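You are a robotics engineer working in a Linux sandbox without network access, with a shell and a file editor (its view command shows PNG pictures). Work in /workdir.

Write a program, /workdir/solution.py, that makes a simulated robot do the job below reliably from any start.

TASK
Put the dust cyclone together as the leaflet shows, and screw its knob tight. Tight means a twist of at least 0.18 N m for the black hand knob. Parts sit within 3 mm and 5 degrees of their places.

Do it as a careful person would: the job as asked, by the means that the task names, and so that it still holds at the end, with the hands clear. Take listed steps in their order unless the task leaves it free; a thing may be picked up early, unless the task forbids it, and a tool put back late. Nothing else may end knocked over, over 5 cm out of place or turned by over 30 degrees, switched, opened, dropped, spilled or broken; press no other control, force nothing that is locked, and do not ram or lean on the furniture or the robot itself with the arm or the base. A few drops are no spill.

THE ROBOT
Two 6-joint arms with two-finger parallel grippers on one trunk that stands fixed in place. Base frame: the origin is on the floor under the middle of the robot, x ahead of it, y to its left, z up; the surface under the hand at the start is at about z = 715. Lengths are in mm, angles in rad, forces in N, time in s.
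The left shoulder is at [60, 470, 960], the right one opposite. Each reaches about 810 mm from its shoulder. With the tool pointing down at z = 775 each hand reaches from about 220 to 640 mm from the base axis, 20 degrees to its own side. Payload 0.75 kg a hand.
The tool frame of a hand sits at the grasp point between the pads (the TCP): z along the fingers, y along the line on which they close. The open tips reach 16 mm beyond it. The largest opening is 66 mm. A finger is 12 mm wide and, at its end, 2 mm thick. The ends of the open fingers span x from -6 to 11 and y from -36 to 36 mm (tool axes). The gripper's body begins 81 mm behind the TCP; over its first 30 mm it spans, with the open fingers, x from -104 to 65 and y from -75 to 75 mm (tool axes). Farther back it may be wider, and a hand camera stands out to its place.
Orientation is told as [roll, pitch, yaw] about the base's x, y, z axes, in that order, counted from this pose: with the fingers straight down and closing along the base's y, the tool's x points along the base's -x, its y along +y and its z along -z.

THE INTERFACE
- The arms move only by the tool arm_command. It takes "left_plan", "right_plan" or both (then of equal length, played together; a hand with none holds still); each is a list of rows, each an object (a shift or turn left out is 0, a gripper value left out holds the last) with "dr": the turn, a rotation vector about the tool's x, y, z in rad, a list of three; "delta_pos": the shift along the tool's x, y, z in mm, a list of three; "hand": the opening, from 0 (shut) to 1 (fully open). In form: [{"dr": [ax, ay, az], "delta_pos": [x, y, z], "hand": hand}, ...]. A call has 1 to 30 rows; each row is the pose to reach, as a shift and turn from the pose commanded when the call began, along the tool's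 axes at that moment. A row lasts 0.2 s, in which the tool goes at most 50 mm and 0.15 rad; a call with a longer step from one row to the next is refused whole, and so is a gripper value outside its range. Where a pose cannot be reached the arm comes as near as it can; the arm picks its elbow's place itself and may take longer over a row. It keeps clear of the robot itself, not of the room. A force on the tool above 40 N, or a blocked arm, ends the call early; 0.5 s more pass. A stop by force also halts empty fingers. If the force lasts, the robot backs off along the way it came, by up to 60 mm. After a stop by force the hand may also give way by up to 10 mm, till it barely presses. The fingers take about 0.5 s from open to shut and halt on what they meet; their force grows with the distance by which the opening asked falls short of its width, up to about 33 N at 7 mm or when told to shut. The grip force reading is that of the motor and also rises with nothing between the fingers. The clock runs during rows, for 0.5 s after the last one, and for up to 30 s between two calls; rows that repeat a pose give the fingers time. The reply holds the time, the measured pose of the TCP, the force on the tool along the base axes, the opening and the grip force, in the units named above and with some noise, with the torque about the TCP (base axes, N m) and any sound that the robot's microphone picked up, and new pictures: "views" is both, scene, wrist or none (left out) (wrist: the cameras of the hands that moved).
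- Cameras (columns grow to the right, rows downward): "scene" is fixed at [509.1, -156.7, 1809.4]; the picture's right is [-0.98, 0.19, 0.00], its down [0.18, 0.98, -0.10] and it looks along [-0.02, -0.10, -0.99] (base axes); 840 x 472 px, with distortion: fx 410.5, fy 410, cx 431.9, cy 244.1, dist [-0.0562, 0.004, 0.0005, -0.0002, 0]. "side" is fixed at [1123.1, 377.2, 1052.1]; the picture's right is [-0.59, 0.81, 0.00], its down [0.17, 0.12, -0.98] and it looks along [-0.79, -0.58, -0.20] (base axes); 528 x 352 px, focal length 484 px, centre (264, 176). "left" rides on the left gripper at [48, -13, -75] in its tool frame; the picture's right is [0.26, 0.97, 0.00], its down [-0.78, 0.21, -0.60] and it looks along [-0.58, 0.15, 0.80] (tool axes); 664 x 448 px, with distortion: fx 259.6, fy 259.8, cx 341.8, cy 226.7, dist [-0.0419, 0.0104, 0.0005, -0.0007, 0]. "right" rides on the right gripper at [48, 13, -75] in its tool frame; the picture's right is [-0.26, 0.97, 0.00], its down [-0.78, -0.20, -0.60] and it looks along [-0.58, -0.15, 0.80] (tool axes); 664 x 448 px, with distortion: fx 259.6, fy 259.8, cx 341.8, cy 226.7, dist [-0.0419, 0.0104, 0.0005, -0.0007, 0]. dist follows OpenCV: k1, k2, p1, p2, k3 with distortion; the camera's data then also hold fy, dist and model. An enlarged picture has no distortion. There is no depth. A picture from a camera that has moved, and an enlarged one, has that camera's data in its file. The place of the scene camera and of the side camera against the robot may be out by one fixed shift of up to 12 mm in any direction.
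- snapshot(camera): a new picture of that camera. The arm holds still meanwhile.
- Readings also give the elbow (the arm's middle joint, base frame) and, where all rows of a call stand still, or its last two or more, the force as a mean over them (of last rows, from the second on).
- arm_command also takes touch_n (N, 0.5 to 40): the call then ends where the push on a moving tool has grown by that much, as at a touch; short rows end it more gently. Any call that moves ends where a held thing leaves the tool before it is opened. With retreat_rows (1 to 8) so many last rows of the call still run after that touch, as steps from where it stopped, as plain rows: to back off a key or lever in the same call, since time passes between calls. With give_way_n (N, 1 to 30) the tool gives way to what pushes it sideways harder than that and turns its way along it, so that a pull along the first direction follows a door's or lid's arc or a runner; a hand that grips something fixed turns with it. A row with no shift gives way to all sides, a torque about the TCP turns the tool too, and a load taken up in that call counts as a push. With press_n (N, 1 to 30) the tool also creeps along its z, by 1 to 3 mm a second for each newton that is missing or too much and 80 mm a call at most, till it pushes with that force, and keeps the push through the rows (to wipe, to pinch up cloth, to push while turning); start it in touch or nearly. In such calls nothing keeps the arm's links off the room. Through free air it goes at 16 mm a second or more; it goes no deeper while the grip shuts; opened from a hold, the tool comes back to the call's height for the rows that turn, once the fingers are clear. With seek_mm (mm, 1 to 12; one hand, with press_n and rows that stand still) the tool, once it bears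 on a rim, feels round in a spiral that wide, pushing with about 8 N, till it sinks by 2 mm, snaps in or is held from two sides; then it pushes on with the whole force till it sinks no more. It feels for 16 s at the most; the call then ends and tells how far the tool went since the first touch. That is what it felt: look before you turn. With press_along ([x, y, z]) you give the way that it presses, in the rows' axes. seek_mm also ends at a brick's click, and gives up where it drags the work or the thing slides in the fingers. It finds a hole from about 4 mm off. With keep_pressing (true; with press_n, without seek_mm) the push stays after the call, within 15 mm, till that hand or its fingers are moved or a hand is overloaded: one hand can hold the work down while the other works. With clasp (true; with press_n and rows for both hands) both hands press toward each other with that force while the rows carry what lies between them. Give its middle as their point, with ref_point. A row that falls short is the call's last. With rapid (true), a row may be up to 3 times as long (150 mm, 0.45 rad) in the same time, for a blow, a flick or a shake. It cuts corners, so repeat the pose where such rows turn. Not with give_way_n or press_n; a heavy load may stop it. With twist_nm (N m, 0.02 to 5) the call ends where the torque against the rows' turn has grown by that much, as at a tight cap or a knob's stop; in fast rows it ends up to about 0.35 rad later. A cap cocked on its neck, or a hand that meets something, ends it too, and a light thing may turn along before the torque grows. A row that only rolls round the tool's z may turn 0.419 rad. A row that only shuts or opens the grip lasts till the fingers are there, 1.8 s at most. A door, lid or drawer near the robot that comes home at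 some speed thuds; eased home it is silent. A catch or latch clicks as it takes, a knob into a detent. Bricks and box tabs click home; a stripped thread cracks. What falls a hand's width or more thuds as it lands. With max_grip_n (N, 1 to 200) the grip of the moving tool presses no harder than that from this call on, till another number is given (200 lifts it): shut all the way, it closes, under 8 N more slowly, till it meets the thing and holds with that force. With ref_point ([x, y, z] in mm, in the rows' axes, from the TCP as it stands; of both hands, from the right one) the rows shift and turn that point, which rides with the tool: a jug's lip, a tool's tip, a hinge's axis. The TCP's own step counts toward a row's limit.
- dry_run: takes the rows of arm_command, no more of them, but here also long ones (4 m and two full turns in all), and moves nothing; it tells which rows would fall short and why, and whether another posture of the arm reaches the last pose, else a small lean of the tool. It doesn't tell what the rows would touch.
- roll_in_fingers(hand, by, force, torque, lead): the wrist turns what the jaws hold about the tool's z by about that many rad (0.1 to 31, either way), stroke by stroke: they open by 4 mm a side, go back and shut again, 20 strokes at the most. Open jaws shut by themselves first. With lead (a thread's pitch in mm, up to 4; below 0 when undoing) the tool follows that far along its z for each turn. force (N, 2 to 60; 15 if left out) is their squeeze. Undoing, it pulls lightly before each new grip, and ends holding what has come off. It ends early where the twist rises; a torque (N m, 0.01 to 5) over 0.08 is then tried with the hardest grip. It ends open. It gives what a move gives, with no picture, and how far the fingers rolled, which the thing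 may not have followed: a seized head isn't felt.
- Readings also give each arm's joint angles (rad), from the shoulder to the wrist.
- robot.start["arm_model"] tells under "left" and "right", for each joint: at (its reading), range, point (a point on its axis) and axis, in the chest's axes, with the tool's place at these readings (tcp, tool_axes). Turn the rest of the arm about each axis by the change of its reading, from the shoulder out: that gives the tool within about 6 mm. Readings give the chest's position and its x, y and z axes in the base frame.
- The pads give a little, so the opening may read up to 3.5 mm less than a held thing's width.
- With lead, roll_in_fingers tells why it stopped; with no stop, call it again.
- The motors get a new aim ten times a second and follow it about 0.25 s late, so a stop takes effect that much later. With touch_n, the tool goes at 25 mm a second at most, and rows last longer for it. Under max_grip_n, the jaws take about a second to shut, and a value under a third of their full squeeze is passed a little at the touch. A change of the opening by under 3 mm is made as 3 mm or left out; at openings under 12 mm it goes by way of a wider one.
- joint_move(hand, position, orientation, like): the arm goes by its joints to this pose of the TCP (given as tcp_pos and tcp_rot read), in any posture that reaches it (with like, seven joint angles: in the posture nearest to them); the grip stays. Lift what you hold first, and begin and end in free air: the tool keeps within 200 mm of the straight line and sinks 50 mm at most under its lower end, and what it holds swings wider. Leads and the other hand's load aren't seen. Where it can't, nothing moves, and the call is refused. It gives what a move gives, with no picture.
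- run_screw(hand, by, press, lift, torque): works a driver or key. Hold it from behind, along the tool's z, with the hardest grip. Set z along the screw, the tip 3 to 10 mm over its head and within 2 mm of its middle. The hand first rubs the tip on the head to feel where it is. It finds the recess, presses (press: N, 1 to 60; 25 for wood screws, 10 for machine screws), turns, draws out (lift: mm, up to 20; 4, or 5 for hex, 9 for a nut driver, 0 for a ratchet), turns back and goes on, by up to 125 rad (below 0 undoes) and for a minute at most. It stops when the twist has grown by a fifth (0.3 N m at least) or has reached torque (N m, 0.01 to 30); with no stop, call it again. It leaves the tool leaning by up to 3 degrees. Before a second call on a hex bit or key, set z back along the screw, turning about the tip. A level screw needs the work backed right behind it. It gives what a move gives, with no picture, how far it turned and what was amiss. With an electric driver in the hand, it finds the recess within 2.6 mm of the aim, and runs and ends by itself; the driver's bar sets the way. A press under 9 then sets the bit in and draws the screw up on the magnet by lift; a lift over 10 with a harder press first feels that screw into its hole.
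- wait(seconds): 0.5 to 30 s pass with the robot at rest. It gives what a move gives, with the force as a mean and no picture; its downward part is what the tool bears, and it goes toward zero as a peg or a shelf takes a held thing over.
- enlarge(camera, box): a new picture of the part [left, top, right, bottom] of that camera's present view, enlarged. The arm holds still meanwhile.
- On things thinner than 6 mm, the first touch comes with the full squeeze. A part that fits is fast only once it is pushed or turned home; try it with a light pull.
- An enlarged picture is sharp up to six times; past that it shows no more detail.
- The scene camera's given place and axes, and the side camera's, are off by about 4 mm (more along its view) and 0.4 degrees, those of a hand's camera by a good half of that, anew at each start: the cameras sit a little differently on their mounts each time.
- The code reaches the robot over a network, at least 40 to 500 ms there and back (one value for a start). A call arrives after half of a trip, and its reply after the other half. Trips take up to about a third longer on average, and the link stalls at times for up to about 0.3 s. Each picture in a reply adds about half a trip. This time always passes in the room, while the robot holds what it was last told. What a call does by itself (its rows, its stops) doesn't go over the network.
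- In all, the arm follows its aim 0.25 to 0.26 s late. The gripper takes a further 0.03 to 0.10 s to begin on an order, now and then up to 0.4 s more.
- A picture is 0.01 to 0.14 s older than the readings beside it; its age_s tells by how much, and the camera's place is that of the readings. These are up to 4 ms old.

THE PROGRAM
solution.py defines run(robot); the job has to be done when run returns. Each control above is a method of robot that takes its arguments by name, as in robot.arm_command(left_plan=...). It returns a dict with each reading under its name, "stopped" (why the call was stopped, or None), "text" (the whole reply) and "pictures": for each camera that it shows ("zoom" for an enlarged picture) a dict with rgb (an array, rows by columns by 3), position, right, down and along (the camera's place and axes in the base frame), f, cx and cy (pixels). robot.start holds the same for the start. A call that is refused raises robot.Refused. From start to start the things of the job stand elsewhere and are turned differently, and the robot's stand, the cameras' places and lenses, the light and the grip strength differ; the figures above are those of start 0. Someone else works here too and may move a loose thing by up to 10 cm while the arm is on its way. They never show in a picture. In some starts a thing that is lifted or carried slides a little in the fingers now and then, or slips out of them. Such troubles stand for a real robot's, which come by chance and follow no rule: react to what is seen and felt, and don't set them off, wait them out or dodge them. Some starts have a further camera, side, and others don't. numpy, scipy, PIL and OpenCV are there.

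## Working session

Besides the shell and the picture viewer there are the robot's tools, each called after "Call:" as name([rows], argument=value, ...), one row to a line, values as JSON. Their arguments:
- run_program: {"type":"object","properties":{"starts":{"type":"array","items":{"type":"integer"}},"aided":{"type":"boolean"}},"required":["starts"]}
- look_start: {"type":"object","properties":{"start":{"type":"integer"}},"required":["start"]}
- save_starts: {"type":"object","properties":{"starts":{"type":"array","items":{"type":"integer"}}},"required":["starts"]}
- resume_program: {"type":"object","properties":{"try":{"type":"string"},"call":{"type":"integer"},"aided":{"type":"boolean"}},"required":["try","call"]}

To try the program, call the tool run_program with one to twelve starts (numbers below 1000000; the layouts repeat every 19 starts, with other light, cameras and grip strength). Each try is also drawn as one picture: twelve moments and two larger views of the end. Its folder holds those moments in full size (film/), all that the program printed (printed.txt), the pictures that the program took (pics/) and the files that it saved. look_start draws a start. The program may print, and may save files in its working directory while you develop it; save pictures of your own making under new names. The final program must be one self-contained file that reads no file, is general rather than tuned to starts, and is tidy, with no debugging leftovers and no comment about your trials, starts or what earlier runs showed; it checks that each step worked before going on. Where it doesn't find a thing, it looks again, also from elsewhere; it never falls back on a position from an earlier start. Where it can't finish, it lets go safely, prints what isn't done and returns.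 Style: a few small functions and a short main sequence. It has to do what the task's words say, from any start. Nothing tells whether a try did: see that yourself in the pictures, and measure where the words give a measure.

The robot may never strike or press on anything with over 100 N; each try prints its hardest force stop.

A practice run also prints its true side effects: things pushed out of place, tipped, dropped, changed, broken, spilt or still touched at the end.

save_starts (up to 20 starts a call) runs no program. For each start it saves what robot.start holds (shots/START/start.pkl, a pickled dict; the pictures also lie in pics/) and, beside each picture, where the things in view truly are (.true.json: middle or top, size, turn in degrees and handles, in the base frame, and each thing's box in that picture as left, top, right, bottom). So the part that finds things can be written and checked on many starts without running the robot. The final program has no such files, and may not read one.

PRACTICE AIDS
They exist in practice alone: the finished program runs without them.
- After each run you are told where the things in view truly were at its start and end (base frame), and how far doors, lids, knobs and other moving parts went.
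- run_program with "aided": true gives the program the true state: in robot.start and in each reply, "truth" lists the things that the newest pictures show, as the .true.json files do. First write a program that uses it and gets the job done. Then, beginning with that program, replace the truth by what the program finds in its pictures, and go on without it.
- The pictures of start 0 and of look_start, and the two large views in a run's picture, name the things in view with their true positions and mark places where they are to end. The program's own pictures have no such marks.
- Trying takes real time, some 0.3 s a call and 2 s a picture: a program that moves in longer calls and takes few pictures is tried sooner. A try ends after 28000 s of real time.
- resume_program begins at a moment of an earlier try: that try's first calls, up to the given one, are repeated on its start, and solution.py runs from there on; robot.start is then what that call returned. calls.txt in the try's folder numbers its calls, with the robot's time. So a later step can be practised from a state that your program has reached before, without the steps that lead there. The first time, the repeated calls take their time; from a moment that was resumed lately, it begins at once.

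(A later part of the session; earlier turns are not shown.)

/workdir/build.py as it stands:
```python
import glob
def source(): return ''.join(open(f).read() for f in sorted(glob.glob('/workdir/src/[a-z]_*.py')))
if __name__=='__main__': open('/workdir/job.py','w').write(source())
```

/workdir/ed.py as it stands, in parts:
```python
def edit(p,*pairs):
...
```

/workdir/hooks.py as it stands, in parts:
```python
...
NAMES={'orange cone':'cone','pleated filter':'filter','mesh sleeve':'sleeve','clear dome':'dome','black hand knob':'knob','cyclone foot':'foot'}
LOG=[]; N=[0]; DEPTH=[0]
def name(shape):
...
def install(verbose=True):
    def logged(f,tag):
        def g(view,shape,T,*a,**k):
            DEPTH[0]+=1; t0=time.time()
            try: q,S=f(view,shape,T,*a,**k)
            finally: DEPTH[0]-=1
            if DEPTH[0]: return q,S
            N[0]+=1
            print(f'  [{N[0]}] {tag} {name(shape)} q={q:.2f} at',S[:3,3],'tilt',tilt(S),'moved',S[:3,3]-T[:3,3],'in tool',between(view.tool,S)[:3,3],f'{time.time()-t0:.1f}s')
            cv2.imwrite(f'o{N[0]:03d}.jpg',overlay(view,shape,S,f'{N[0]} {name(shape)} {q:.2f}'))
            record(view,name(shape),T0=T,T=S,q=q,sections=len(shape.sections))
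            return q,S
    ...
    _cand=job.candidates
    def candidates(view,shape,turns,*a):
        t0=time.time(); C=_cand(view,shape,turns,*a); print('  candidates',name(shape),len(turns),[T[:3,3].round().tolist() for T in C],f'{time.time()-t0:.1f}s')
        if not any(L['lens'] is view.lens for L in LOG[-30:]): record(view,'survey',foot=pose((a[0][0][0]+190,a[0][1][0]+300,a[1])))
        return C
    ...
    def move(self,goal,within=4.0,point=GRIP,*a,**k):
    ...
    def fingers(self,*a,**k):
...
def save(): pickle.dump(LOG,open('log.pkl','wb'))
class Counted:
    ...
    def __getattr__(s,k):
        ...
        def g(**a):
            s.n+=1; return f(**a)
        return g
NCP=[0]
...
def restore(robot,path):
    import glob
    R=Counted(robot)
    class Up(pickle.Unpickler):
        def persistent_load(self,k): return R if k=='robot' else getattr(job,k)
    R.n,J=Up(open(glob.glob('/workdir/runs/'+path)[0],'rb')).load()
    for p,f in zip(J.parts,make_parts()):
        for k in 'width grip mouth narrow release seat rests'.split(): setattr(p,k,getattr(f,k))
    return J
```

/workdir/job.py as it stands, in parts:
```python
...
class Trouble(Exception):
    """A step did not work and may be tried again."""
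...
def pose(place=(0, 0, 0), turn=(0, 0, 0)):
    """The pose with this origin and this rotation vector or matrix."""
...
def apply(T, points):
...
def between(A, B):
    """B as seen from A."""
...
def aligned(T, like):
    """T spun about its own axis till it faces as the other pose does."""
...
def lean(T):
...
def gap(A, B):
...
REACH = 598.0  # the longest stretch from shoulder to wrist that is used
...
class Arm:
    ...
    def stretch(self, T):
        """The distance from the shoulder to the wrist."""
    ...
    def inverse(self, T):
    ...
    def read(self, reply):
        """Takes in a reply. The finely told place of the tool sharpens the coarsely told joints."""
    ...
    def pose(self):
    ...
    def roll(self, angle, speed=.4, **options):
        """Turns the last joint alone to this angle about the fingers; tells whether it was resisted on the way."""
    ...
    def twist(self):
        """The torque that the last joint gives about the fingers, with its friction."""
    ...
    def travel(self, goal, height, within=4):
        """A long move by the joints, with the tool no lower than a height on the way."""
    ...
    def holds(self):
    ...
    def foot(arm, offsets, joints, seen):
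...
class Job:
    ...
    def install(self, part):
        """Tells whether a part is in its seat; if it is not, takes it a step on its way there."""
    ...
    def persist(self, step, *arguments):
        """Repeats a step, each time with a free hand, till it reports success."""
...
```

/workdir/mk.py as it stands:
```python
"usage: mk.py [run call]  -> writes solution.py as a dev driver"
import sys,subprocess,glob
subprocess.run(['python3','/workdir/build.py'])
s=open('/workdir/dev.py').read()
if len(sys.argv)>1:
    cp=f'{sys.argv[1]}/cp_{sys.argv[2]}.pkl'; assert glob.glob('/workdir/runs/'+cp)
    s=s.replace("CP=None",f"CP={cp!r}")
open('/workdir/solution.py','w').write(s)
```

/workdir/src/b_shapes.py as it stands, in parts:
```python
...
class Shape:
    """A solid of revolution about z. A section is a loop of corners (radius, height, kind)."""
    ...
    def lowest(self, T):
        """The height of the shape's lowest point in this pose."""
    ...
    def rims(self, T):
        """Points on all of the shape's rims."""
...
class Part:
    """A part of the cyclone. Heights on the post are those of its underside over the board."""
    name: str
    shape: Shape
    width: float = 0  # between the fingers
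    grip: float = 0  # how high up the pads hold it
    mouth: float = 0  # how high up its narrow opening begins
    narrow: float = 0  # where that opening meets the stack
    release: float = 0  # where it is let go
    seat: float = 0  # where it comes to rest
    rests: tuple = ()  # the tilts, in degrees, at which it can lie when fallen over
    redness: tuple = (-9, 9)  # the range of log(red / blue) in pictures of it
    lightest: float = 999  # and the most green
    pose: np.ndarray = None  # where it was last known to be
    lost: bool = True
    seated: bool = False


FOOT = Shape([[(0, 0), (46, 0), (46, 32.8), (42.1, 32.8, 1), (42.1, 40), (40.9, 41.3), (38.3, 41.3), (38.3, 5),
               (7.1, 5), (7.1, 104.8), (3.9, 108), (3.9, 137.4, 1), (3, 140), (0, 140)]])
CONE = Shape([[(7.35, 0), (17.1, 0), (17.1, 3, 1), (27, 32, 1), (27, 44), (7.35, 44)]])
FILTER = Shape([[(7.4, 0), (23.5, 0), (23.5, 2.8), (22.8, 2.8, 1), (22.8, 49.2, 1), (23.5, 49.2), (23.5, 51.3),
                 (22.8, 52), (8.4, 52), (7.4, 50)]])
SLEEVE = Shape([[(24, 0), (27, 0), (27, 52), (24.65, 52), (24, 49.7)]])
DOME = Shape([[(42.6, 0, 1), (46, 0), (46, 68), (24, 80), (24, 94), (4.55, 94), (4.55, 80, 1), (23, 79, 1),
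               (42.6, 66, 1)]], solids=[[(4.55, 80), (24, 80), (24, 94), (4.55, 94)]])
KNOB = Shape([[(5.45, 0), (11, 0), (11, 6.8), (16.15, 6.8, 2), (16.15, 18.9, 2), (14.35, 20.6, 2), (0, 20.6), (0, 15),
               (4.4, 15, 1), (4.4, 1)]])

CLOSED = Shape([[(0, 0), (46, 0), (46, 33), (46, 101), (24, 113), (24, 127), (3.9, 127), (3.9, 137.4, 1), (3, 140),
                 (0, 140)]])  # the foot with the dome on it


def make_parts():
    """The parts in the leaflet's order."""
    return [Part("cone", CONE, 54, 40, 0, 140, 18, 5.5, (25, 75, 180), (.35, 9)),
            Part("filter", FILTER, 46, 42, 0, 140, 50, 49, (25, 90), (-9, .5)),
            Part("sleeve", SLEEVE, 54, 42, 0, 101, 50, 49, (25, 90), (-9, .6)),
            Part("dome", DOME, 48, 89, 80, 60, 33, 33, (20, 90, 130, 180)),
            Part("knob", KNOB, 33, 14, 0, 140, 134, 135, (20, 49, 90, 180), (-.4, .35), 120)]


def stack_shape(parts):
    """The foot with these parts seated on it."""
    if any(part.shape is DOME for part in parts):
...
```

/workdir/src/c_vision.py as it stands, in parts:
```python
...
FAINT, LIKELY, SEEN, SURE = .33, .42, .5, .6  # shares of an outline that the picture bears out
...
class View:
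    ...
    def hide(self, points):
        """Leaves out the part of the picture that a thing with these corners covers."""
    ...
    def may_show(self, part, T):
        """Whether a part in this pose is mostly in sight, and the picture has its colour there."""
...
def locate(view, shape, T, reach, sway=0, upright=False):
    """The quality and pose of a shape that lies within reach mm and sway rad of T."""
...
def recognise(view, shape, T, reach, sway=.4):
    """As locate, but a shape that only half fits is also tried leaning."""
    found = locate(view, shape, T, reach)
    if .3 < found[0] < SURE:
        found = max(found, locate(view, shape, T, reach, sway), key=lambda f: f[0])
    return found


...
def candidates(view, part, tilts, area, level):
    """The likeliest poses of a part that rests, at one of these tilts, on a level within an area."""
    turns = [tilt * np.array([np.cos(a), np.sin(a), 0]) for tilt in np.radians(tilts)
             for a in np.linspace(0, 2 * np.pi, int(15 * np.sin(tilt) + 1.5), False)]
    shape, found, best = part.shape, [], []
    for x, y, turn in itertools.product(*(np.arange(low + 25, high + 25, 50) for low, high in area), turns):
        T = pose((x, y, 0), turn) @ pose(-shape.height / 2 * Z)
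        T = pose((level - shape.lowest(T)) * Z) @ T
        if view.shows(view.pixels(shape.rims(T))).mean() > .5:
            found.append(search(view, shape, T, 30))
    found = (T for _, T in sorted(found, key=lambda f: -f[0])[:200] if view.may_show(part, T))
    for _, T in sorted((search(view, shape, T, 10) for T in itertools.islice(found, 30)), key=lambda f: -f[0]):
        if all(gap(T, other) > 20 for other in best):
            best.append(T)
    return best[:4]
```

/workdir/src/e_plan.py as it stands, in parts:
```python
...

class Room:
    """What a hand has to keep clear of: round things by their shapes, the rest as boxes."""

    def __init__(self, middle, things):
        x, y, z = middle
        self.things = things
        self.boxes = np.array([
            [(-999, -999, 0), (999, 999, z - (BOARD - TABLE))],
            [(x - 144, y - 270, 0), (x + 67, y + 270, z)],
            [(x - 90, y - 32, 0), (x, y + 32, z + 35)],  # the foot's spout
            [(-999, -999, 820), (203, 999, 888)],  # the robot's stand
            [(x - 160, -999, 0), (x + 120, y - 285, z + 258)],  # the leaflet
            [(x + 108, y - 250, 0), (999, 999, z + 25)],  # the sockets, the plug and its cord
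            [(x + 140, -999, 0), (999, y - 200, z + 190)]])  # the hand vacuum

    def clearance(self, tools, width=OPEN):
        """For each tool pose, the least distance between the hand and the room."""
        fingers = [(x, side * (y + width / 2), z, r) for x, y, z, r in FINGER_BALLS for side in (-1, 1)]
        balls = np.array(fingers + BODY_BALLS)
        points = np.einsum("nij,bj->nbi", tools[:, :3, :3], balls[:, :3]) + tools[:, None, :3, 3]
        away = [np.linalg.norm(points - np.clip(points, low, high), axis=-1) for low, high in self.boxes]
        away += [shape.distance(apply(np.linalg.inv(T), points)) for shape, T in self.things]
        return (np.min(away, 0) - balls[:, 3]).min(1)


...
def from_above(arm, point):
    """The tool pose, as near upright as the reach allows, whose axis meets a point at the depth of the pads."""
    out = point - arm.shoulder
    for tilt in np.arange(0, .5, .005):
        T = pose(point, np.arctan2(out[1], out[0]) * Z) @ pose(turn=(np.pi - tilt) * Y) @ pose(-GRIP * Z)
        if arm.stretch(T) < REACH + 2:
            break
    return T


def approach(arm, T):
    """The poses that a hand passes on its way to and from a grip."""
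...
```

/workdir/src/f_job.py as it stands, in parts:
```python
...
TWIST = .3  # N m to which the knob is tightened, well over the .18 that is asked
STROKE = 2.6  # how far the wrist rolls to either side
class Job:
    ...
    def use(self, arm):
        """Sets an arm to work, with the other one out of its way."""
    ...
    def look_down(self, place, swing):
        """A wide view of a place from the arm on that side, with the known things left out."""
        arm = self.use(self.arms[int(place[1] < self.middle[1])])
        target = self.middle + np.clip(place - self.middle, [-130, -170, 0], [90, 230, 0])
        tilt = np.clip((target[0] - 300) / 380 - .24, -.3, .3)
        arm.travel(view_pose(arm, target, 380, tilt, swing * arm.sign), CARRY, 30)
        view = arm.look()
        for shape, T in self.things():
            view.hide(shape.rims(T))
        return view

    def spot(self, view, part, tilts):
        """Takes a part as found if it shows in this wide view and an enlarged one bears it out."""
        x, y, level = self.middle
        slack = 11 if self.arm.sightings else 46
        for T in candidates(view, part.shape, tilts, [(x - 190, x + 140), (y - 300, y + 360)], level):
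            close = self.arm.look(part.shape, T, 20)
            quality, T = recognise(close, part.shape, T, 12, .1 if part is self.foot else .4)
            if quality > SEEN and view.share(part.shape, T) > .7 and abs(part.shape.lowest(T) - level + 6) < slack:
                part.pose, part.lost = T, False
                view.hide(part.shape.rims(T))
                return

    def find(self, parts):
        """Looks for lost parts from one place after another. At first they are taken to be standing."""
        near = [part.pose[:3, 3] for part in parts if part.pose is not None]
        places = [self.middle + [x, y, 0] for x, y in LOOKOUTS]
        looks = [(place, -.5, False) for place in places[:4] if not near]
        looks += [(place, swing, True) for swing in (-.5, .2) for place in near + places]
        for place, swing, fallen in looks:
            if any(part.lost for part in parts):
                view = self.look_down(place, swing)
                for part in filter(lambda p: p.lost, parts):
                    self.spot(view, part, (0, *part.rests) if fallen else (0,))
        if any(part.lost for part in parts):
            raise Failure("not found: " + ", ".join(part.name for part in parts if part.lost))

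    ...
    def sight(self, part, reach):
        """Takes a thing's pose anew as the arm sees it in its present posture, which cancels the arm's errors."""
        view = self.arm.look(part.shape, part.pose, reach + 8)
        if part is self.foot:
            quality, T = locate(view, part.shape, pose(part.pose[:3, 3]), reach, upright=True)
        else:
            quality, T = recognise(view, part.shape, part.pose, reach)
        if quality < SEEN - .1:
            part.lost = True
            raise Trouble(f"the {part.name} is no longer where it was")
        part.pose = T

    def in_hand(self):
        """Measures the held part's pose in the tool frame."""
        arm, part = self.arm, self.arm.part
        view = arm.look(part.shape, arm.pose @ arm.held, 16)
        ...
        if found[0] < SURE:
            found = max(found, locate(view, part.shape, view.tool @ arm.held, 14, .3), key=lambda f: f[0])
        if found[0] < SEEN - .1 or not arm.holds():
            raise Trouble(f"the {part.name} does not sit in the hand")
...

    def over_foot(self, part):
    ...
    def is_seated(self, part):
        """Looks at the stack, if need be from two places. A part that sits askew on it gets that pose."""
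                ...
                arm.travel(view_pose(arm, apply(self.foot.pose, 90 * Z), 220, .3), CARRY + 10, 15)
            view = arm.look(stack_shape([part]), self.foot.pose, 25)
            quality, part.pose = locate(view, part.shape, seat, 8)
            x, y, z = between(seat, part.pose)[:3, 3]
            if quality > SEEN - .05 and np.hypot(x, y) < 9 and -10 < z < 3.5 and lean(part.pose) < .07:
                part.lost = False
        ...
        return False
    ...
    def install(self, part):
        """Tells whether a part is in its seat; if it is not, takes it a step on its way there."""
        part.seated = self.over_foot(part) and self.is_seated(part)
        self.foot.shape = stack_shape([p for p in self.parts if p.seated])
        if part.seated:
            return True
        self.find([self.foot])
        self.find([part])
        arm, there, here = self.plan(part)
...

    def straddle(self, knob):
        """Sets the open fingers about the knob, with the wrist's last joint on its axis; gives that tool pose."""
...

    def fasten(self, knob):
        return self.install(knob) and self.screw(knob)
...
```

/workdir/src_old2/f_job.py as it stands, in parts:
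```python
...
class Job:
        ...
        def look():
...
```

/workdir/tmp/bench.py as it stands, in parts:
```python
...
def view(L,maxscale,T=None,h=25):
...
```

View /workdir/tmp/a.png

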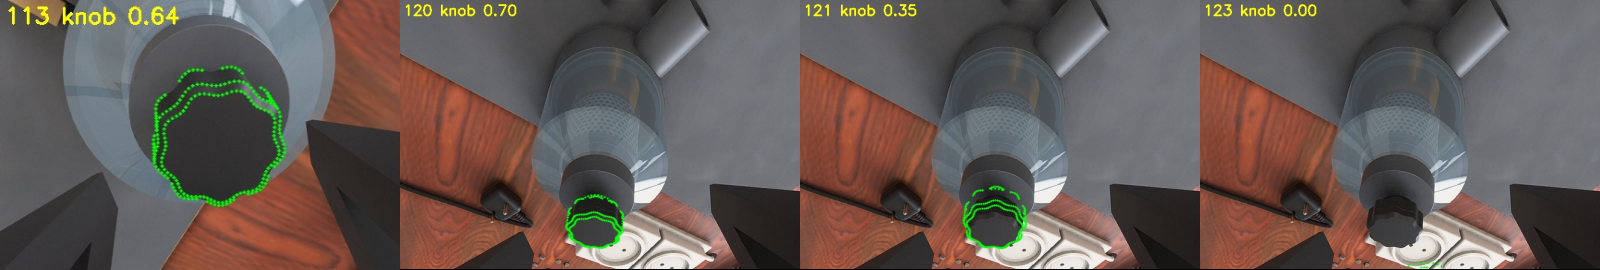

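```bash
cd /workdir && grep -h "twist" runs/025_start32/out.txt runs/025_start25/out.txt | cut -c1-40 | tr '\n' ';' | cut -c1-900; python3 - <<'E'
from ed import edit
edit('b_shapes.py',
('''    width: float = 0  # between the fingers''','''    stack: Shape = None  # what the foot looks like once the part is on it
    width: float = 0  # between the fingers'''),
(('CLOSED = Shape(',None),'''CLOSED = Shape([[(0, 0), (46, 0), (46, 33), (46, 101), (24, 113), (24, 127), (3.9, 127), (3.9, 137.4, 1), (3, 140),
                 (0, 140)]])


def make_parts():
    """The parts in the leaflet's order."""
    with_cone = Shape(FOOT.sections + [CONE.sections[0] + 5.5 * Y])
    with_filter, with_sleeve = (Shape(FOOT.sections + [[(7.1, 49, 1), (r, 49, 1), (r, 100.7), (7.1, 100.7, 1)]])
                                for r in (FILTER.radius, SLEEVE.radius))
    return [Part("cone", CONE, with_cone, 54, 40, 0, 140, 18, 5.5, (25, 75, 180), (.35, 9)),
            Part("filter", FILTER, with_filter, 46, 42, 0, 140, 50, 49, (25, 90), (-9, .5)),
            Part("sleeve", SLEEVE, with_sleeve, 54, 42, 0, 101, 50, 49, (25, 90), (-9, .6)),
            Part("dome", DOME, CLOSED, 48, 89, 80, 60, 33, 33, (20, 90, 130, 180)),
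            Part("knob", KNOB, CLOSED, 33, 14, 0, 140, 134, 135, (20, 49, 90, 180), (-.4, .35), 120)]
'''))
edit('c_vision.py',
("        if all(gap(T, other) > 20 for other in best):","        if all(gap(T, other) > 20 or T[:3, 2] @ other[:3, 2] < .5 for other in best):"),
("    return best[:4]","    return best[:5]"),
("    if .3 < found[0] < SURE:","    if .28 < found[0] < SURE:"))
edit('e_plan.py',
('''            [(x - 90, y - 32, 0), (x, y + 32, z + 35)],  # the foot's spout
''','''            middle + SPOUT,
'''),
('''class Room:''','''SPOUT = np.array([(-90, -32, 0), (0, 32, 35)])  # the foot's spout with its jig, from the middle of the foot


class Room:'''),
('''    """The tool pose, as near upright as the reach allows, whose axis meets a point at the depth of the pads."""''',
 '''    """A tool pose with the pads at a point, as near upright as it can be with the elbow bent enough to hold still."""'''),
("        if arm.stretch(T) < REACH + 2:\n            break\n    return T\n\n\ndef approach","        if arm.inverse(T)[2] - arm.offsets[2] > .63:\n            break\n    return T\n\n\ndef approach"))
edit('f_job.py',
('''            view.hide(shape.rims(T))
        return view
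''','''            view.hide(shape.rims(T))
        if not self.foot.lost:
            view.hide(self.middle + list(itertools.product(*SPOUT.T)))
        return view
'''),
(('        slack = 11 if','    def find('),'''        slack = 11 if self.arm.sightings else 46
        best, sway = (LIKELY, .1) if part is self.foot else (SEEN, .4)
        for T in candidates(view, part, tilts, [(x - 190, x + 140), (y - 300, y + 360)], level):
            if best < SURE:
                quality, T = recognise(self.arm.look(part.shape, T, 20), part.shape, T, 12, sway)
                if quality > best and view.may_show(part, T) and abs(part.shape.lowest(T) - level + 6) < slack:
                    part.pose, part.lost, best = T, False, quality
        if not part.lost:
            view.hide(part.shape.rims(part.pose))

'''),
(('        if part is self.foot:\n            quality, T = locate(view, part.shape, pose(','        part.pose = T\n\n    def in_hand'),
'''        quality = 0
        if part is self.foot:
            quality, T = locate(view, part.shape, pose(part.pose[:3, 3]), reach, upright=True)
        if quality < LIKELY:
            quality, T = recognise(view, part.shape, part.pose, reach, .1 if part is self.foot else .4)
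        if quality < (FAINT if part is self.foot or part.seated else LIKELY):
            part.lost, part.seated = True, False
            raise Trouble(f"the {part.name} is no longer where it was")
'''),
("        if found[0] < SEEN - .1 or not arm.holds():","        if found[0] < FAINT or not arm.holds():"),
("arm.look(stack_shape([part]), self.foot.pose, 25)","arm.look(part.stack, self.foot.pose, 25)"),
("if quality > SEEN - .05 and np.hypot(x, y) < 9 and -10 < z < 3.5 and lean(part.pose) < .07:",
 "if quality > LIKELY and np.hypot(x, y) < 9 and -10 < z < 3.5 and lean(between(seat, part.pose)) < .07:"),
('''        part.seated = self.over_foot(part) and self.is_seated(part)
        self.foot.shape = stack_shape([p for p in self.parts if p.seated])
        if part.seated:
            return True
        self.find([self.foot])
''','''        if not part.seated and self.over_foot(part) and self.is_seated(part):
            part.seated, self.foot.shape = True, part.stack
        self.find([self.foot])
        if part.seated:
            return True
'''),
(('    def straddle(','    def fasten('),'''    def hover(self, knob):
        """Measures the stack and the knob from above, in one posture; tells how high the knob is on the post."""
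        self.arm.travel(from_above(self.arm, apply(self.foot.pose, 177 * Z)), self.middle[2] + 175)
        self.sight(self.foot, 10)
        knob.pose = self.foot.pose @ pose(131 * Z)
        self.sight(knob, 10)
        return between(self.foot.pose, knob.pose)[2, 3]

    def pinch(self, knob, force):
        self.arm.fingers(0, force)
        if abs(self.arm.width - knob.width) > 4:
            raise Trouble("the fingers missed the knob")

    def tighten(self, knob, friction):
        """Turns the knob on in small steps with the hardest grip; tells whether it came to bear the twist."""
        arm = self.arm
        arm.roll(-.5)
        self.pinch(knob, 200)
        for angle in np.arange(-.45, .7, .05):
            arm.roll(angle)
            print("  twist", round(angle, 2), round(arm.twist, 2), arm.width)  # DEBUG
            if arm.twist > friction + TWIST:
                break
        tight = arm.twist > friction + TWIST
        arm.fingers(knob.width + 13)
        return tight

    def screw(self, knob):
        """Turns the knob down stroke by stroke; tells whether it is tight and lies on the dome."""
        arm = self.use(min(self.arms, key=lambda a: np.linalg.norm(a.shoulder - self.middle)))
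        arm.fingers(knob.width + 13)
        print("hover", self.hover(knob))  # DEBUG
        places, frictions = [], []
        for angle in (np.pi / 2, -np.pi / 2):  # seen from opposite sides, the camera's error cancels
            arm.roll(angle)
            self.sight(knob, 10)
            places.append(knob.pose[:2, 3])
        for stroke in range(12):
            arm.roll(-STROKE)
            frictions.append(-arm.twist)
            tool = aligned(from_above(arm, np.r_[np.mean(places, 0), knob.pose[2, 3] + 10]), arm.pose)
            if np.linalg.norm((tool - arm.pose)[:3, 3] * [1, 1, .5]) > 1.5:
                arm.move(tool, 1, np.zeros(3), tries=4)
            self.sight(knob, 8)
            self.pinch(knob, 14)
            resisted = arm.roll(STROKE, .2, twist_nm=.2)
            print("stroke", resisted, between(self.foot.pose, knob.pose)[:3, 3], np.degrees(lean(knob.pose)).round(1), "lean", round(180 - np.degrees(lean(tool)), 1), "off", (arm.pose - tool)[:3, 3], "j", round(arm.joints[5], 2), round(arm.twist, 2), round(frictions[-1], 2), arm.reply[arm.side + "_wrist_force"], arm.width)  # DEBUG
            arm.fingers(knob.width + 13)
            if (resisted or stroke > 7) and self.tighten(knob, np.mean(frictions)):
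                height = self.hover(knob)
                print("knob at", height)  # DEBUG
                return height < 130
        return False

'''))
s=open('hooks.py').read()
s=s.replace("""    def candidates(view,shape,turns,*a):
        t0=time.time(); C=_cand(view,shape,turns,*a); print('  candidates',name(shape),""","""    def candidates(view,shape,turns,*a):
        t0=time.time(); C=_cand(view,shape,turns,*a); print('  candidates',shape.name,""")
s=s.replace("""        for k in 'width grip mouth narrow release seat rests'.split(): setattr(p,k,getattr(f,k))
""","""        for k in 'stack width grip mouth narrow release seat rests redness lightest'.split(): setattr(p,k,getattr(f,k))
        if p.seated: J.foot.shape=p.stack
""")
open('hooks.py','w').write(s)
E
python3 mk.py 025_start28 378; sed -i 's/        p.seated=True; J.foot.shape=.*/        p.seated=True; J.foot.shape=p.stack/' tmp/plantest.py; grep -n "CHECK" runs/025_start28/out.txt | tail -22 | head -12
```

```text
  twist -0.95 0.27 32.6;  twist -0.9 0.61 32.6;  twist -0.95 0.55 32.3;
162:CHECKPOINT  call 185 t 365.6
185:CHECKPOINT  call 229 t 442.8
191:CHECKPOINT  call 235 t 450.9
209:CHECKPOINT  call 275 t 515.0
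212:CHECKPOINT  call 278 t 518.4
233:CHECKPOINT  call 315 t 586.7
236:CHECKPOINT  call 317 t 588.0
255:CHECKPOINT  call 343 t 633.2
258:CHECKPOINT  call 346 t 635.7
279:CHECKPOINT  call 378 t 693.0
340:CHECKPOINT  call 459 t 807.0
384:CHECKPOINT  call 561 t 943.5
```

Call:
resume_program(try="025_start28", call=378)

```text
start 28: the program ran to its end; ended at 897 s after 97 calls; force stops 0; side effects: none; picture: runs/028_start28/film.png
truly, at the start (base frame, mm): orange cone middle [493.0, 276.0, 737.0], turned 127.0 degrees; pleated filter middle [409.0, 101.0, 753.0], turned -159.0 degrees; mesh sleeve middle [369.0, -189.0, 753.0], turned -115.0 degrees; clear dome middle [490.0, -147.0, 774.0], turned 12.0 degrees; black hand knob middle [536.0, 223.0, 737.0], turned 9.0 degrees; cyclone foot middle [454.0, -20.0, 797.0], turned -90.0 degrees; grey job board middle [435.0, -20.0, 729.0], turned -90.0 degrees; grit crumb by the sockets middle [689.0, 190.0, 717.0], turned -29.0 degrees; grit crumb by the sockets middle [689.0, 173.0, 718.0], turned 22.0 degrees; grit crumb by the sockets middle [686.0, 144.0, 717.0], turned 55.0 degrees; black hand vacuum plug middle [645.0, -50.0, 734.0], turned -25.0 degrees; grit crumb by the sockets middle [683.0, 122.0, 718.0], turned -122.0 degrees
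truly, at the end (base frame, mm): orange cone middle [469.0, -28.0, 756.0], turned -8.0 degrees; pleated filter middle [470.0, -28.0, 804.0], turned -102.0 degrees; mesh sleeve middle [469.0, -28.0, 804.0], turned -42.0 degrees; clear dome middle [470.0, -27.0, 809.0], turned 57.0 degrees; black hand knob middle [472.0, -28.0, 867.0], turned -105.0 degrees; cyclone leaflet middle [436.0, -537.0, 848.0], turned -93.0 degrees; hand vacuum cord middle [626.0, -325.0, 721.0]
```

```bash
cd /workdir && cut -c1-170 runs/028_start28/out.txt | grep -v "recog knob" | head -70
```

```text
CHECKPOINT  call 378 t 693.0
  move left to [472.9 -23.4 912. ] within 15 miss [-0.5  0.8 -1.7] calls 1 t 695.9
  [1] locate knob q=0.62 at [475.7 -28.1 860.4] tilt [-0.3  0.6] moved [-0.2 -0.3 -0.5] in tool [14.4 -1.2 48.8] 0.2s
  move left to [466.8 -16.1 982. ] within 15 miss [-1.   0.9 -2.2] calls 1 t 698.1
  move left to [ 390.   380.1 1070. ] within 30 miss [-0.4  4.2  2.7] calls 1 t 705.8
  move right to [474.8 -29.  912.8] within 4 miss [ 1.3 -1.4 -3.9] calls 1 t 714.5
  [2] locate stack q=0.65 at [475.8 -27.8 726.5] tilt [0. 0.] moved [-0.2 -0.1  0.5] in tool [ 26.7   2.1 180.5] 0.2s
hover 134.5790587332607
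  move right to [474.4 -29.3 880.9] within 1 miss [ 0.6  0.  -1.4] calls 3 t 726.3
  fingers (0, 14) 32.9 11.5 t 728.9
stroke False [ -0.4  -1.4 134.4] 0.1 lean 7.4 off [ 0.7 -0.3 -0. ] j 2.59 0.12 0.12 [7.0, 7.0, -2.7] 32.5
  move right to [474.4 -29.3 880.8] within 1 miss [ 1.4  1.5 -1.5] calls 4 t 747.1
  fingers (0, 14) 32.5 12.2 t 749.8
stroke False [  1.2  -4.  133.5] 0.4 lean 7.4 off [-0.1  1.6 -2.8] j 2.59 0.14 0.08 [7.0, 8.0, -1.2] 32.5
  move right to [474.4 -29.3 879.9] within 1 miss [ 0.7 -0.1  0.3] calls 3 t 767.8
  fingers (0, 14) 32.5 11.4 t 770.5
stroke False [ -4.4   0.1 132.4] 0.2 lean 7.2 off [ 0.5  0.4 -5.2] j 2.6 0.13 0.12 [6.8, 6.5, 1.1] 32.2
  move right to [474.4 -29.3 878.8] within 1 miss [-0.1  1.2  1.1] calls 4 t 785.6
  fingers (0, 14) 32.9 12.7 t 788.2
stroke False [ -2.5  -7.4 131.9] 0.3 lean 7.2 off [-0.3  1.6  0.8] j 2.59 0.11 0.09 [7.7, 9.3, -1.0] 32.9
  fingers (0, 14) 32.9 12.2 t 803.8
stroke False [ -3.9   0.3 130.6] 0.4 lean 7.2 off [-0.1 -1.8  1.8] j 2.6 0.1 0.07 [-5.5, -8.2, -4.1] 32.5
  move right to [474.4 -29.3 877. ] within 1 miss [ 0.1  0.4 -0.4] calls 4 t 822.7
  fingers (0, 14) 32.5 11.5 t 825.3
stroke False [ -2.8  -7.  129.8] 0.2 lean 7.2 off [ 1.8 -2.4 -0. ] j 2.59 0.11 0.1 [9.2, 9.5, -2.1] 32.5
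  move right to [474.4 -29.3 876.2] within 1 miss [ 0.7 -0.9 -2.9] calls 4 t 843.5
  fingers (0, 14) 33.2 12.5 t 845.8
stroke False [  0.2  -6.8 130.6] 2.7 lean 7.2 off [-1.5 -2.9 -0.6] j 2.59 0.08 0.09 [-5.7, -7.3, -4.4] 32.5
  fingers (0, 14) 32.5 12.1 t 862.0
stroke True [  1.   -7.7 128.8] 1.4 lean 7.2 off [ 0.2 -2.9  0.2] j 0.3 -0.1 0.06 [5.5, 5.7, 1.8] 32.9
  fingers (0, 200) 33.2 33.1 t 873.1
  twist -0.45 0.38 33.2
  twist -0.4 0.33 33.2
  twist -0.35 0.36 32.9
  twist -0.3 0.36 32.5
  twist -0.25 0.45 32.2
  move right to [473.2 -32.6 900.7] within 15 miss [-0.  -0.7  1. ] calls 1 t 880.7
  move right to [474.7 -29.  913.3] within 4 miss [ 0.2 -0.4 -2. ] calls 1 t 883.9
  [14] locate stack q=0.39 at [472.5 -34.5 727.7] tilt [0. 0.] moved [-3.3 -6.6  1.3] in tool [ 34.9  -1.5 180.4] 0.2s
  [15] recog stack q=0.51 at [470.4 -34.8 727.5] tilt [1.1 0.2] moved [-5.4 -6.9  1.1] in tool [ 36.6  -0.1 180.3] 2.0s
knob at 127.29501555003833
CHECKPOINT  call 470 t 883.9
CHECKPOINT  call 471 t 888.6
  move right to [462.  -43.1 982. ] within 15 miss [-0.7 -1.4 -1.4] calls 1 t 890.2
  move right to [ 390.  -379.9 1070. ] within 30 miss [-2.8 -3.8  0.5] calls 1 t 897.2
DONE
```

```bash
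cd /workdir && python3 - <<'E'
s=open('hooks.py').read()
s=s.replace("""            s.n+=1; return f(**a)
""","""            s.n+=1; r=f(**a)
            if k in ('enlarge','snapshot') and r.get('truth'): TRUE.update({NAMES.get(t['name'],t['name']):t for t in r['truth']})
            return r
""")
s=s.replace("LOG=[];","TRUE={}; LOG=[];")
s=s.replace("""f'{time.time()-t0:.1f}s')
            cv2.imwrite""","""f'{time.time()-t0:.1f}s',*([('true',TRUE[name(shape)]['centre'],TRUE[name(shape)]['tilt'])] if name(shape) in TRUE else []))
            cv2.imwrite""")
open('hooks.py','w').write(s)
E
python3 mk.py 025_start28 378
```

```text
(no output)
```

Call:
resume_program(try="025_start28", call=378, aided=true)

```text
start 28: the program ran to its end; ended at 1313 s after 275 calls; force stops 0; side effects: none; picture: runs/029_start28/film.png
truly, at the start (base frame, mm): orange cone middle [493.0, 276.0, 737.0], turned 127.0 degrees; pleated filter middle [409.0, 101.0, 753.0], turned -159.0 degrees; mesh sleeve middle [369.0, -189.0, 753.0], turned -115.0 degrees; clear dome middle [490.0, -147.0, 774.0], turned 12.0 degrees; black hand knob middle [536.0, 223.0, 737.0], turned 9.0 degrees; cyclone foot middle [454.0, -20.0, 797.0], turned -90.0 degrees; grey job board middle [435.0, -20.0, 729.0], turned -90.0 degrees; grit crumb by the sockets middle [689.0, 190.0, 717.0], turned -29.0 degrees; grit crumb by the sockets middle [689.0, 173.0, 718.0], turned 22.0 degrees; grit crumb by the sockets middle [686.0, 144.0, 717.0], turned 55.0 degrees; black hand vacuum plug middle [645.0, -50.0, 734.0], turned -25.0 degrees; grit crumb by the sockets middle [683.0, 122.0, 718.0], turned -122.0 degrees
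truly, at the end (base frame, mm): orange cone middle [474.0, 27.0, 755.0], turned -63.0 degrees; pleated filter middle [474.0, 26.0, 803.0], turned -156.0 degrees; mesh sleeve middle [474.0, 27.0, 803.0], turned -97.0 degrees; clear dome middle [475.0, 26.0, 808.0], turned -13.0 degrees; black hand knob middle [474.0, 26.0, 866.0], turned 129.0 degrees; grey job board middle [435.0, -20.0, 729.0], turned -90.0 degrees; cyclone foot middle [466.0, 44.0, 797.0], turned -155.0 degrees; cyclone leaflet middle [436.0, -537.0, 848.0], turned -93.0 degrees; hand vacuum cord middle [626.0, -325.0, 721.0]
truly, parts that move: hand vacuum switch turns from -11 (shut) to 11 (open) degrees: -11 at the start, -11 to -11 on the way, -11 at the end; dust cup release button slides from 0 (shut) to 3 (open) mm: -0 at the start, -0 to -0 on the way, -0 at the end
Failure('not found: knob')
```

```bash
cd /workdir && cut -c1-210 runs/029_start28/out.txt | sed 's/moved \[[^]]*\] //' | grep -v -E "candidates|fingers" | head -75
```

```text
CHECKPOINT  call 378 t 693.0
  move left to [472.9 -23.4 912. ] within 15 miss [-0.6  1.2 -2.8] calls 1 t 695.9
  [1] locate knob q=0.62 at [475.8 -28.1 860.4] tilt [-0.2  0.6] in tool [12.9 -1.4 47.7] 0.2s ('true', [474.0, -21.0, 873.0], 0)
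  move left to [465.9 -14.8 982. ] within 15 miss [-1.1  1.2 -0.5] calls 1 t 698.2
  move left to [ 390.   380.1 1070. ] within 30 miss [-2.9  5.   3.9] calls 1 t 705.7
  move right to [474.8 -29.  912.8] within 4 miss [ 2.2 -0.  -0.7] calls 1 t 714.5
  [2] locate stack q=0.64 at [475.9 -27.9 726.4] tilt [ 0. -0.] in tool [ 30.5   2.3 183. ] 0.2s
  [3] recog knob q=0.76 at [475.2 -27.8 861. ] tilt [0.7 0.2] in tool [ 8.1  2.  50.1] 0.2s ('true', [474.0, -21.0, 873.0], 0)
hover 134.60378792302322
  [4] recog knob q=0.64 at [475.8 -28.6 860.8] tilt [ 0.2 -0.1] in tool [-0.6 -6.9 48.8] 0.2s ('true', [474.0, -21.0, 873.0], 0)
  [5] recog knob q=0.74 at [474.5 -28.3 861. ] tilt [0.2 0.5] in tool [-0.8  6.5 45. ] 0.2s ('true', [474.0, -21.0, 873.0], 0)
  move right to [474.2 -29.4 880.9] within 1 miss [-0.8 -0.5 -0.1] calls 4 t 727.5
  [6] recog knob q=0.73 at [474.8 -28.8 860.9] tilt [-0.1  0.2] in tool [-0.7 -0.3 20.1] 0.2s ('true', [474.0, -21.0, 873.0], 0)
stroke False [ -0.6  -1.3 134.5] 0.2 lean 7.4 off [-0.9 -1.8 -1.9] j 2.59 0.09 0.11 [0.0, -0.9, -0.2] 32.5
  [7] recog knob q=0.73 at [470.9 -33.6 860.1] tilt [0.  0.3] in tool [-6.4  3.8 18.1] 0.2s ('true', [470.0, -26.0, 872.0], 0)
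stroke False [ -2.2  -7.3 133.7] 0.3 lean 7.2 off [ 1.  -2.1 -0.4] j 2.59 0.14 0.07 [1.1, 0.3, -3.2] 32.5
  move right to [474.3 -29.3 880. ] within 1 miss [0.5 0.2 0.1] calls 4 t 764.4
  [8] recog knob q=0.73 at [475.2 -35.9 860.2] tilt [1.3 0.6] in tool [-3.   6.8 18.4] 0.2s ('true', [475.0, -27.0, 872.0], 2)
stroke False [  2.8  -7.6 133.8] 1.5 lean 7.2 off [ 0.3 -1.   4.8] j 2.59 0.12 0.06 [-0.9, -1.7, 0.5] 32.5
  move right to [474.3 -29.3 880.1] within 1 miss [ 0.3 -0.3  1.3] calls 3 t 785.5
  [9] recog knob q=0.74 at [475.2 -32.3 857.8] tilt [-0.2  0.2] in tool [-2.5  3.5 23.3] 0.2s ('true', [474.0, -24.0, 870.0], 0)
stroke False [  1.2  -4.4 131.4] 0.3 lean 7.2 off [ 1.6 -1.4  6.3] j 2.59 0.14 0.07 [-5.5, -7.1, -5.4] 32.9
  move right to [474.3 -29.3 877.7] within 1 miss [ 0.4 -0.   1.5] calls 2 t 801.4
  [10] recog knob q=0.74 at [477.7 -34.8 858. ] tilt [1.1 0.9] in tool [-0.4  6.6 20.7] 0.2s ('true', [477.0, -27.0, 870.0], 2)
stroke False [  4.5  -5.5 131.6] 1.4 lean 7.2 off [-0.9 -0.3 -2.8] j 2.59 0.11 0.04 [-7.9, -9.3, -0.4] 33.5
  move right to [474.3 -29.3 877.9] within 1 miss [1.1 1.3 3. ] calls 4 t 821.2
  [11] recog knob q=0.75 at [471.9 -31.1 855.6] tilt [-0.1 -0.1] in tool [-7.1  3.1 24.7] 0.2s ('true', [471.0, -23.0, 868.0], 0)
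stroke True [ -2.2  -4.6 129.3] 0.1 lean 7.2 off [-0.8  4.6  0.9] j 1.55 0.08 0.07 [0.2, 0.3, -0.5] 3.7
CHECKPOINT  call 444 t 836.4
  move right to [471.8 -26.6 912. ] within 15 miss [-0.8 -0.7 -3.9] calls 1 t 839.4
  move right to [474.8 -29.1 913.2] within 4 miss [-0.8  0.8  3.7] calls 1 t 843.9
  [12] locate stack q=0.24 at [491.2 -30.8 719.5] tilt [-0. -0.] in tool [ 23.5 -13.7 196.4] 0.2s
  [13] recog stack q=0.32 at [479.7 -25.1 730.6] tilt [ 5.3 -3. ] in tool [ 25.3  -1.5 184.8] 2.1s
Trying again: the foot is no longer where it was.
CHECKPOINT  call 450 t 843.9
  move right to [373.3 -45.2 997.5] within 30 miss [-0.1 -1.9 -1. ] calls 1 t 853.1
  [14] recog stack q=0.62 at [474.9 -24.3 732.5] tilt [ 8. -3.] in tool [-45.  -8. 280.] 2.1s
  move right to [498.  -35.  917.3] within 4 miss [-0.6 -0.1  3.6] calls 1 t 863.0
  [15] locate stack q=0.23 at [487.2 -30.9 725.6] tilt [-0. -0.] in tool [ 48.5  10.1 188.7] 0.2s
  [16] recog stack q=0.71 at [473.9 -25.2 732.5] tilt [ 8.3 -3. ] in tool [ 52.3  23.5 180.8] 0.1s
  [17] recog knob q=0.67 at [492.  -31.4 859.9] tilt [ 8.  -3.1] in tool [14.9  6.7 58.8] 0.2s ('true', [492.0, -24.0, 872.0], 9)
hover 128.86798868670985
  [18] recog knob q=0.66 at [492.7 -32.1 859.8] tilt [ 8.4 -3.3] in tool [  5.8 -17.4  56. ] 0.2s ('true', [492.0, -24.0, 872.0], 9)
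  [19] recog knob q=0.73 at [491.4 -32.2 860.1] tilt [ 8.2 -2.3] in tool [-7.6 16.5 54. ] 0.2s ('true', [492.0, -24.0, 872.0], 9)
  move right to [490.8 -33.4 879.9] within 1 miss [ 0.5 -0.7  0.6] calls 1 t 873.2
  [20] recog knob q=0.83 at [491.5 -32.2 860.1] tilt [ 7.9 -2.9] in tool [-2.4 -0.8 20.7] 0.2s ('true', [492.0, -24.0, 872.0], 9)
stroke False [ -0.7  -0.9 129. ] 8.5 lean 9.7 off [-12.2  11.5  -1.9] j 2.59 0.12 0.11 [-3.7, -2.7, -0.3] 32.5
  move right to [490.8 -33.4 879.9] within 1 miss [-0.7  0.3  0.3] calls 2 t 893.0
  [21] recog knob q=0.18 at [482.2 -32.9 863.7] tilt [14.8 -0.2] in tool [-9.5 -1.5 15.1] 0.2s ('true', [474.0, 26.0, 866.0], 0)
Trying again: the knob is no longer where it was.
CHECKPOINT  call 474 t 893.0
  move right to [487.5 -35.1 912. ] within 15 miss [-0.5 -0.8 -1.3] calls 1 t 896.2
  [22] locate knob q=0.26 at [502.8 -24.5 873. ] tilt [ 6.6 -5.1] in tool [12.6 -5.1 40.6] 0.2s ('true', [474.0, 26.0, 866.0], 0)
  move right to [486.3 -37.6 922. ] within 15 miss [-0.4  0.7  2.4] calls 1 t 897.8
  move right to [455.4 -56.4 947.6] within 15 miss [0.7 0.2 4.5] calls 1 t 906.6
  [23] locate knob q=0.38 at [494.5 -18.6 874.4] tilt [11.2 -3.1] in tool [-28.6  -1.   90.9] 0.2s ('true', [474.0, 26.0, 866.0], 0)
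  [24] recog knob q=0.42 at [514.5  -1.  862.1] tilt [  1.4 -11.6] in tool [-50.1  -3.  110.7] 3.1s ('true', [474.0, 26.0, 866.0], 0)
  [25] recog knob q=0.43 at [498.3 -16.5 880.9] tilt [-4.  -4.4] in tool [-34.5  -2.3  86. ] 3.0s ('true', [474.0, 26.0, 866.0], 0)
  [26] recog knob q=0.59 at [480.8 -30.1 913. ] tilt [ 6.2 -8.1] in tool [-23.3   0.7  48.8] 1.6s ('true', [474.0, 26.0, 866.0], 0)
  [27] recog knob q=0.00 at [485.  -38.1 938. ] tilt [ 8.3 -3. ] in tool [-28.2  -7.9  24.1] 0.1s ('true', [474.0, 26.0, 866.0], 0)
  [28] recog knob q=0.00 at [484.3 -38.6 958.5] tilt [ 8.3 -3. ] in tool [-33.7  -7.7   4.4] 0.1s ('true', [474.0, 26.0, 866.0], 0)
knob right [10.2 23.3 17.5]
  move right to [473.8 -56.4 991.9] within 4 miss [-0.9  0.6  3. ] calls 1 t 919.2
  [29] recog knob q=0.37 at [503.6 -24.2 902.6] tilt [13.7 -0.6] in tool [ -6.7 -15.1 101.5] 2.4s ('true', [474.0, 26.0, 866.0], 0)
Trying again: the knob is no longer where it was.
CHECKPOINT  call 486 t 920.6
  [30] locate knob q=0.23 at [487.4 -28.1 861.8] tilt [ 8.2 -4.8] in tool [ 22.  -13.6 135.3] 0.2s ('true', [474.0, 26.0, 866.0], 0)
  move right to [455.4 -56.4 947.6] within 15 miss [-0.7 -1.5  5.6] calls 1 t 928.4
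  [31] locate knob q=0.36 at [497.4 -16.2 874.4] tilt [ 3.3 -4.5] in tool [-34.7  -1.   91.9] 0.2s ('true', [474.0, 26.0, 866.0], 0)
  [32] recog knob q=0.42 at [509.7  -4.6 868.3] tilt [  0.6 -13.9] in tool [-48.9  -1.7 102.7] 3.2s ('true', [474.0, 26.0, 866.0], 0)
  [33] recog knob q=0.43 at [491.2 -19.2 880.2] tilt [10.2 -3.5] in tool [-30.2   1.3  84.4] 2.9s ('true', [474.0, 26.0, 866.0], 0)
  [34] recog knob q=0.58 at [474.3 -36.6 922.1] tilt [ 4.7 -2.7] in tool [-19.4   1.1  37.1] 1.3s ('true', [474.0, 26.0, 866.0], 0)
  [35] recog knob q=0.00 at [485.  -38.1 938. ] tilt [ 8.3 -3. ] in tool [-30.2  -7.6  23.9] 0.1s ('true', [474.0, 26.0, 866.0], 0)
  [36] recog knob q=0.00 at [484.3 -38.6 958.4] tilt [ 8.3 -3. ] in tool [-35.6  -7.5   4.2] 0.1s ('true', [474.0, 26.0, 866.0], 0)
knob right [ 5.4 19.1 17.5]
```

```bash
cd /workdir && cat > solution.py <<'E'
import sys,traceback; sys.path.insert(0,'/workdir')
import hooks,job
from job import *
def run(robot):
    sys.stdout=open('out.txt','w',buffering=1)
    hooks.install(False)
    try:
        J=hooks.restore(robot,'025_start28/cp_378.pkl'); knob=J.parts[4]
        J.persist(J.install,knob)
        arm=J.use(J.arms[1]); arm.fingers(46); J.hover(knob)
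        for force in (3,3,3,5,5,5,8):
            arm.roll(-STROKE)
            for _ in range(2):
                J.sight(knob,8)
                tool=aligned(from_above(arm,apply(knob.pose,10*Z)),arm.pose)
                if np.linalg.norm((tool-arm.pose)[:3,3]*[1,1,.4])<1.2: break
                arm.move(tool,1,np.zeros(3),tries=3)
            J.pinch(knob,force); p0=arm.pose[:3,3]; out=[]
            for a in (-1.3,0,1.3,2.6):
                r=arm.roll(a,.3); out.append(((arm.pose[:3,3]-p0).round(1).tolist(),arm.width,arm.twist.round(2).item()))
                J.robot.snapshot(camera='right'); t=hooks.TRUE['knob']; out.append((t['centre'],t['tilt'],t['yaw']))
            print('STROKE',force,*out,sep='\n    ')
            arm.fingers(46)
        arm.roll(-STROKE); J.sight(knob,8)
    except Exception as e:
        traceback.print_exc(file=sys.stdout); print(repr(e),file=sys.__stdout__)
    finally: hooks.save()
E
```

```text
(no output)
```

Call:
resume_program(try="025_start28", call=378, aided=true)

```text
start 28: the program ran to its end; ended at 880 s after 140 calls; force stops 0; side effects: none; picture: runs/030_start28/film.png
truly, at the start (base frame, mm): orange cone middle [493.0, 276.0, 737.0], turned 127.0 degrees; pleated filter middle [409.0, 101.0, 753.0], turned -159.0 degrees; mesh sleeve middle [369.0, -189.0, 753.0], turned -115.0 degrees; clear dome middle [490.0, -147.0, 774.0], turned 12.0 degrees; black hand knob middle [536.0, 223.0, 737.0], turned 9.0 degrees; cyclone foot middle [454.0, -20.0, 797.0], turned -90.0 degrees; grey job board middle [435.0, -20.0, 729.0], turned -90.0 degrees; grit crumb by the sockets middle [689.0, 190.0, 717.0], turned -29.0 degrees; grit crumb by the sockets middle [689.0, 173.0, 718.0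], turned 22.0 degrees; grit crumb by the sockets middle [686.0, 144.0, 717.0], turned 55.0 degrees; black hand vacuum plug middle [645.0, -50.0, 734.0], turned -25.0 degrees; grit crumb by the sockets middle [683.0, 122.0, 718.0], turned -122.0 degrees
truly, at the end (base frame, mm): orange cone middle [474.0, -25.0, 755.0], turned -3.0 degrees; pleated filter middle [475.0, -25.0, 803.0], turned -98.0 degrees; mesh sleeve middle [475.0, -25.0, 803.0], turned -36.0 degrees; clear dome middle [475.0, -25.0, 808.0], turned 66.0 degrees; black hand knob middle [475.0, -24.0, 866.0], turned 2.0 degrees; cyclone foot middle [455.0, -23.0, 797.0], turned -94.0 degrees; grey job board middle [435.0, -20.0, 729.0], turned -90.0 degrees; black hand vacuum plug middle [645.0, -50.0, 734.0], turned -25.0 degrees; grit crumb by the sockets middle [683.0, 122.0, 718.0], turned -122.0 degrees; grit crumb middle [728.0, 35.0, 718.0], turned 107.0 degrees; grit crumb middle [726.0, 61.0, 718.0], turned -130.0 degrees; grit crumb middle [727.0, 75.0, 718.0], turned 71.0 degrees; grit crumb by the sockets middle [686.0, 144.0, 717.0], turned 55.0 degrees; grit crumb middle [751.0, 32.0, 717.0], turned 18.0 degrees; grit crumb middle [754.0, 56.0, 718.0], turned -119.0 degrees; grit crumb by the sockets middle [689.0, 173.0, 718.0], turned 22.0 degrees
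```

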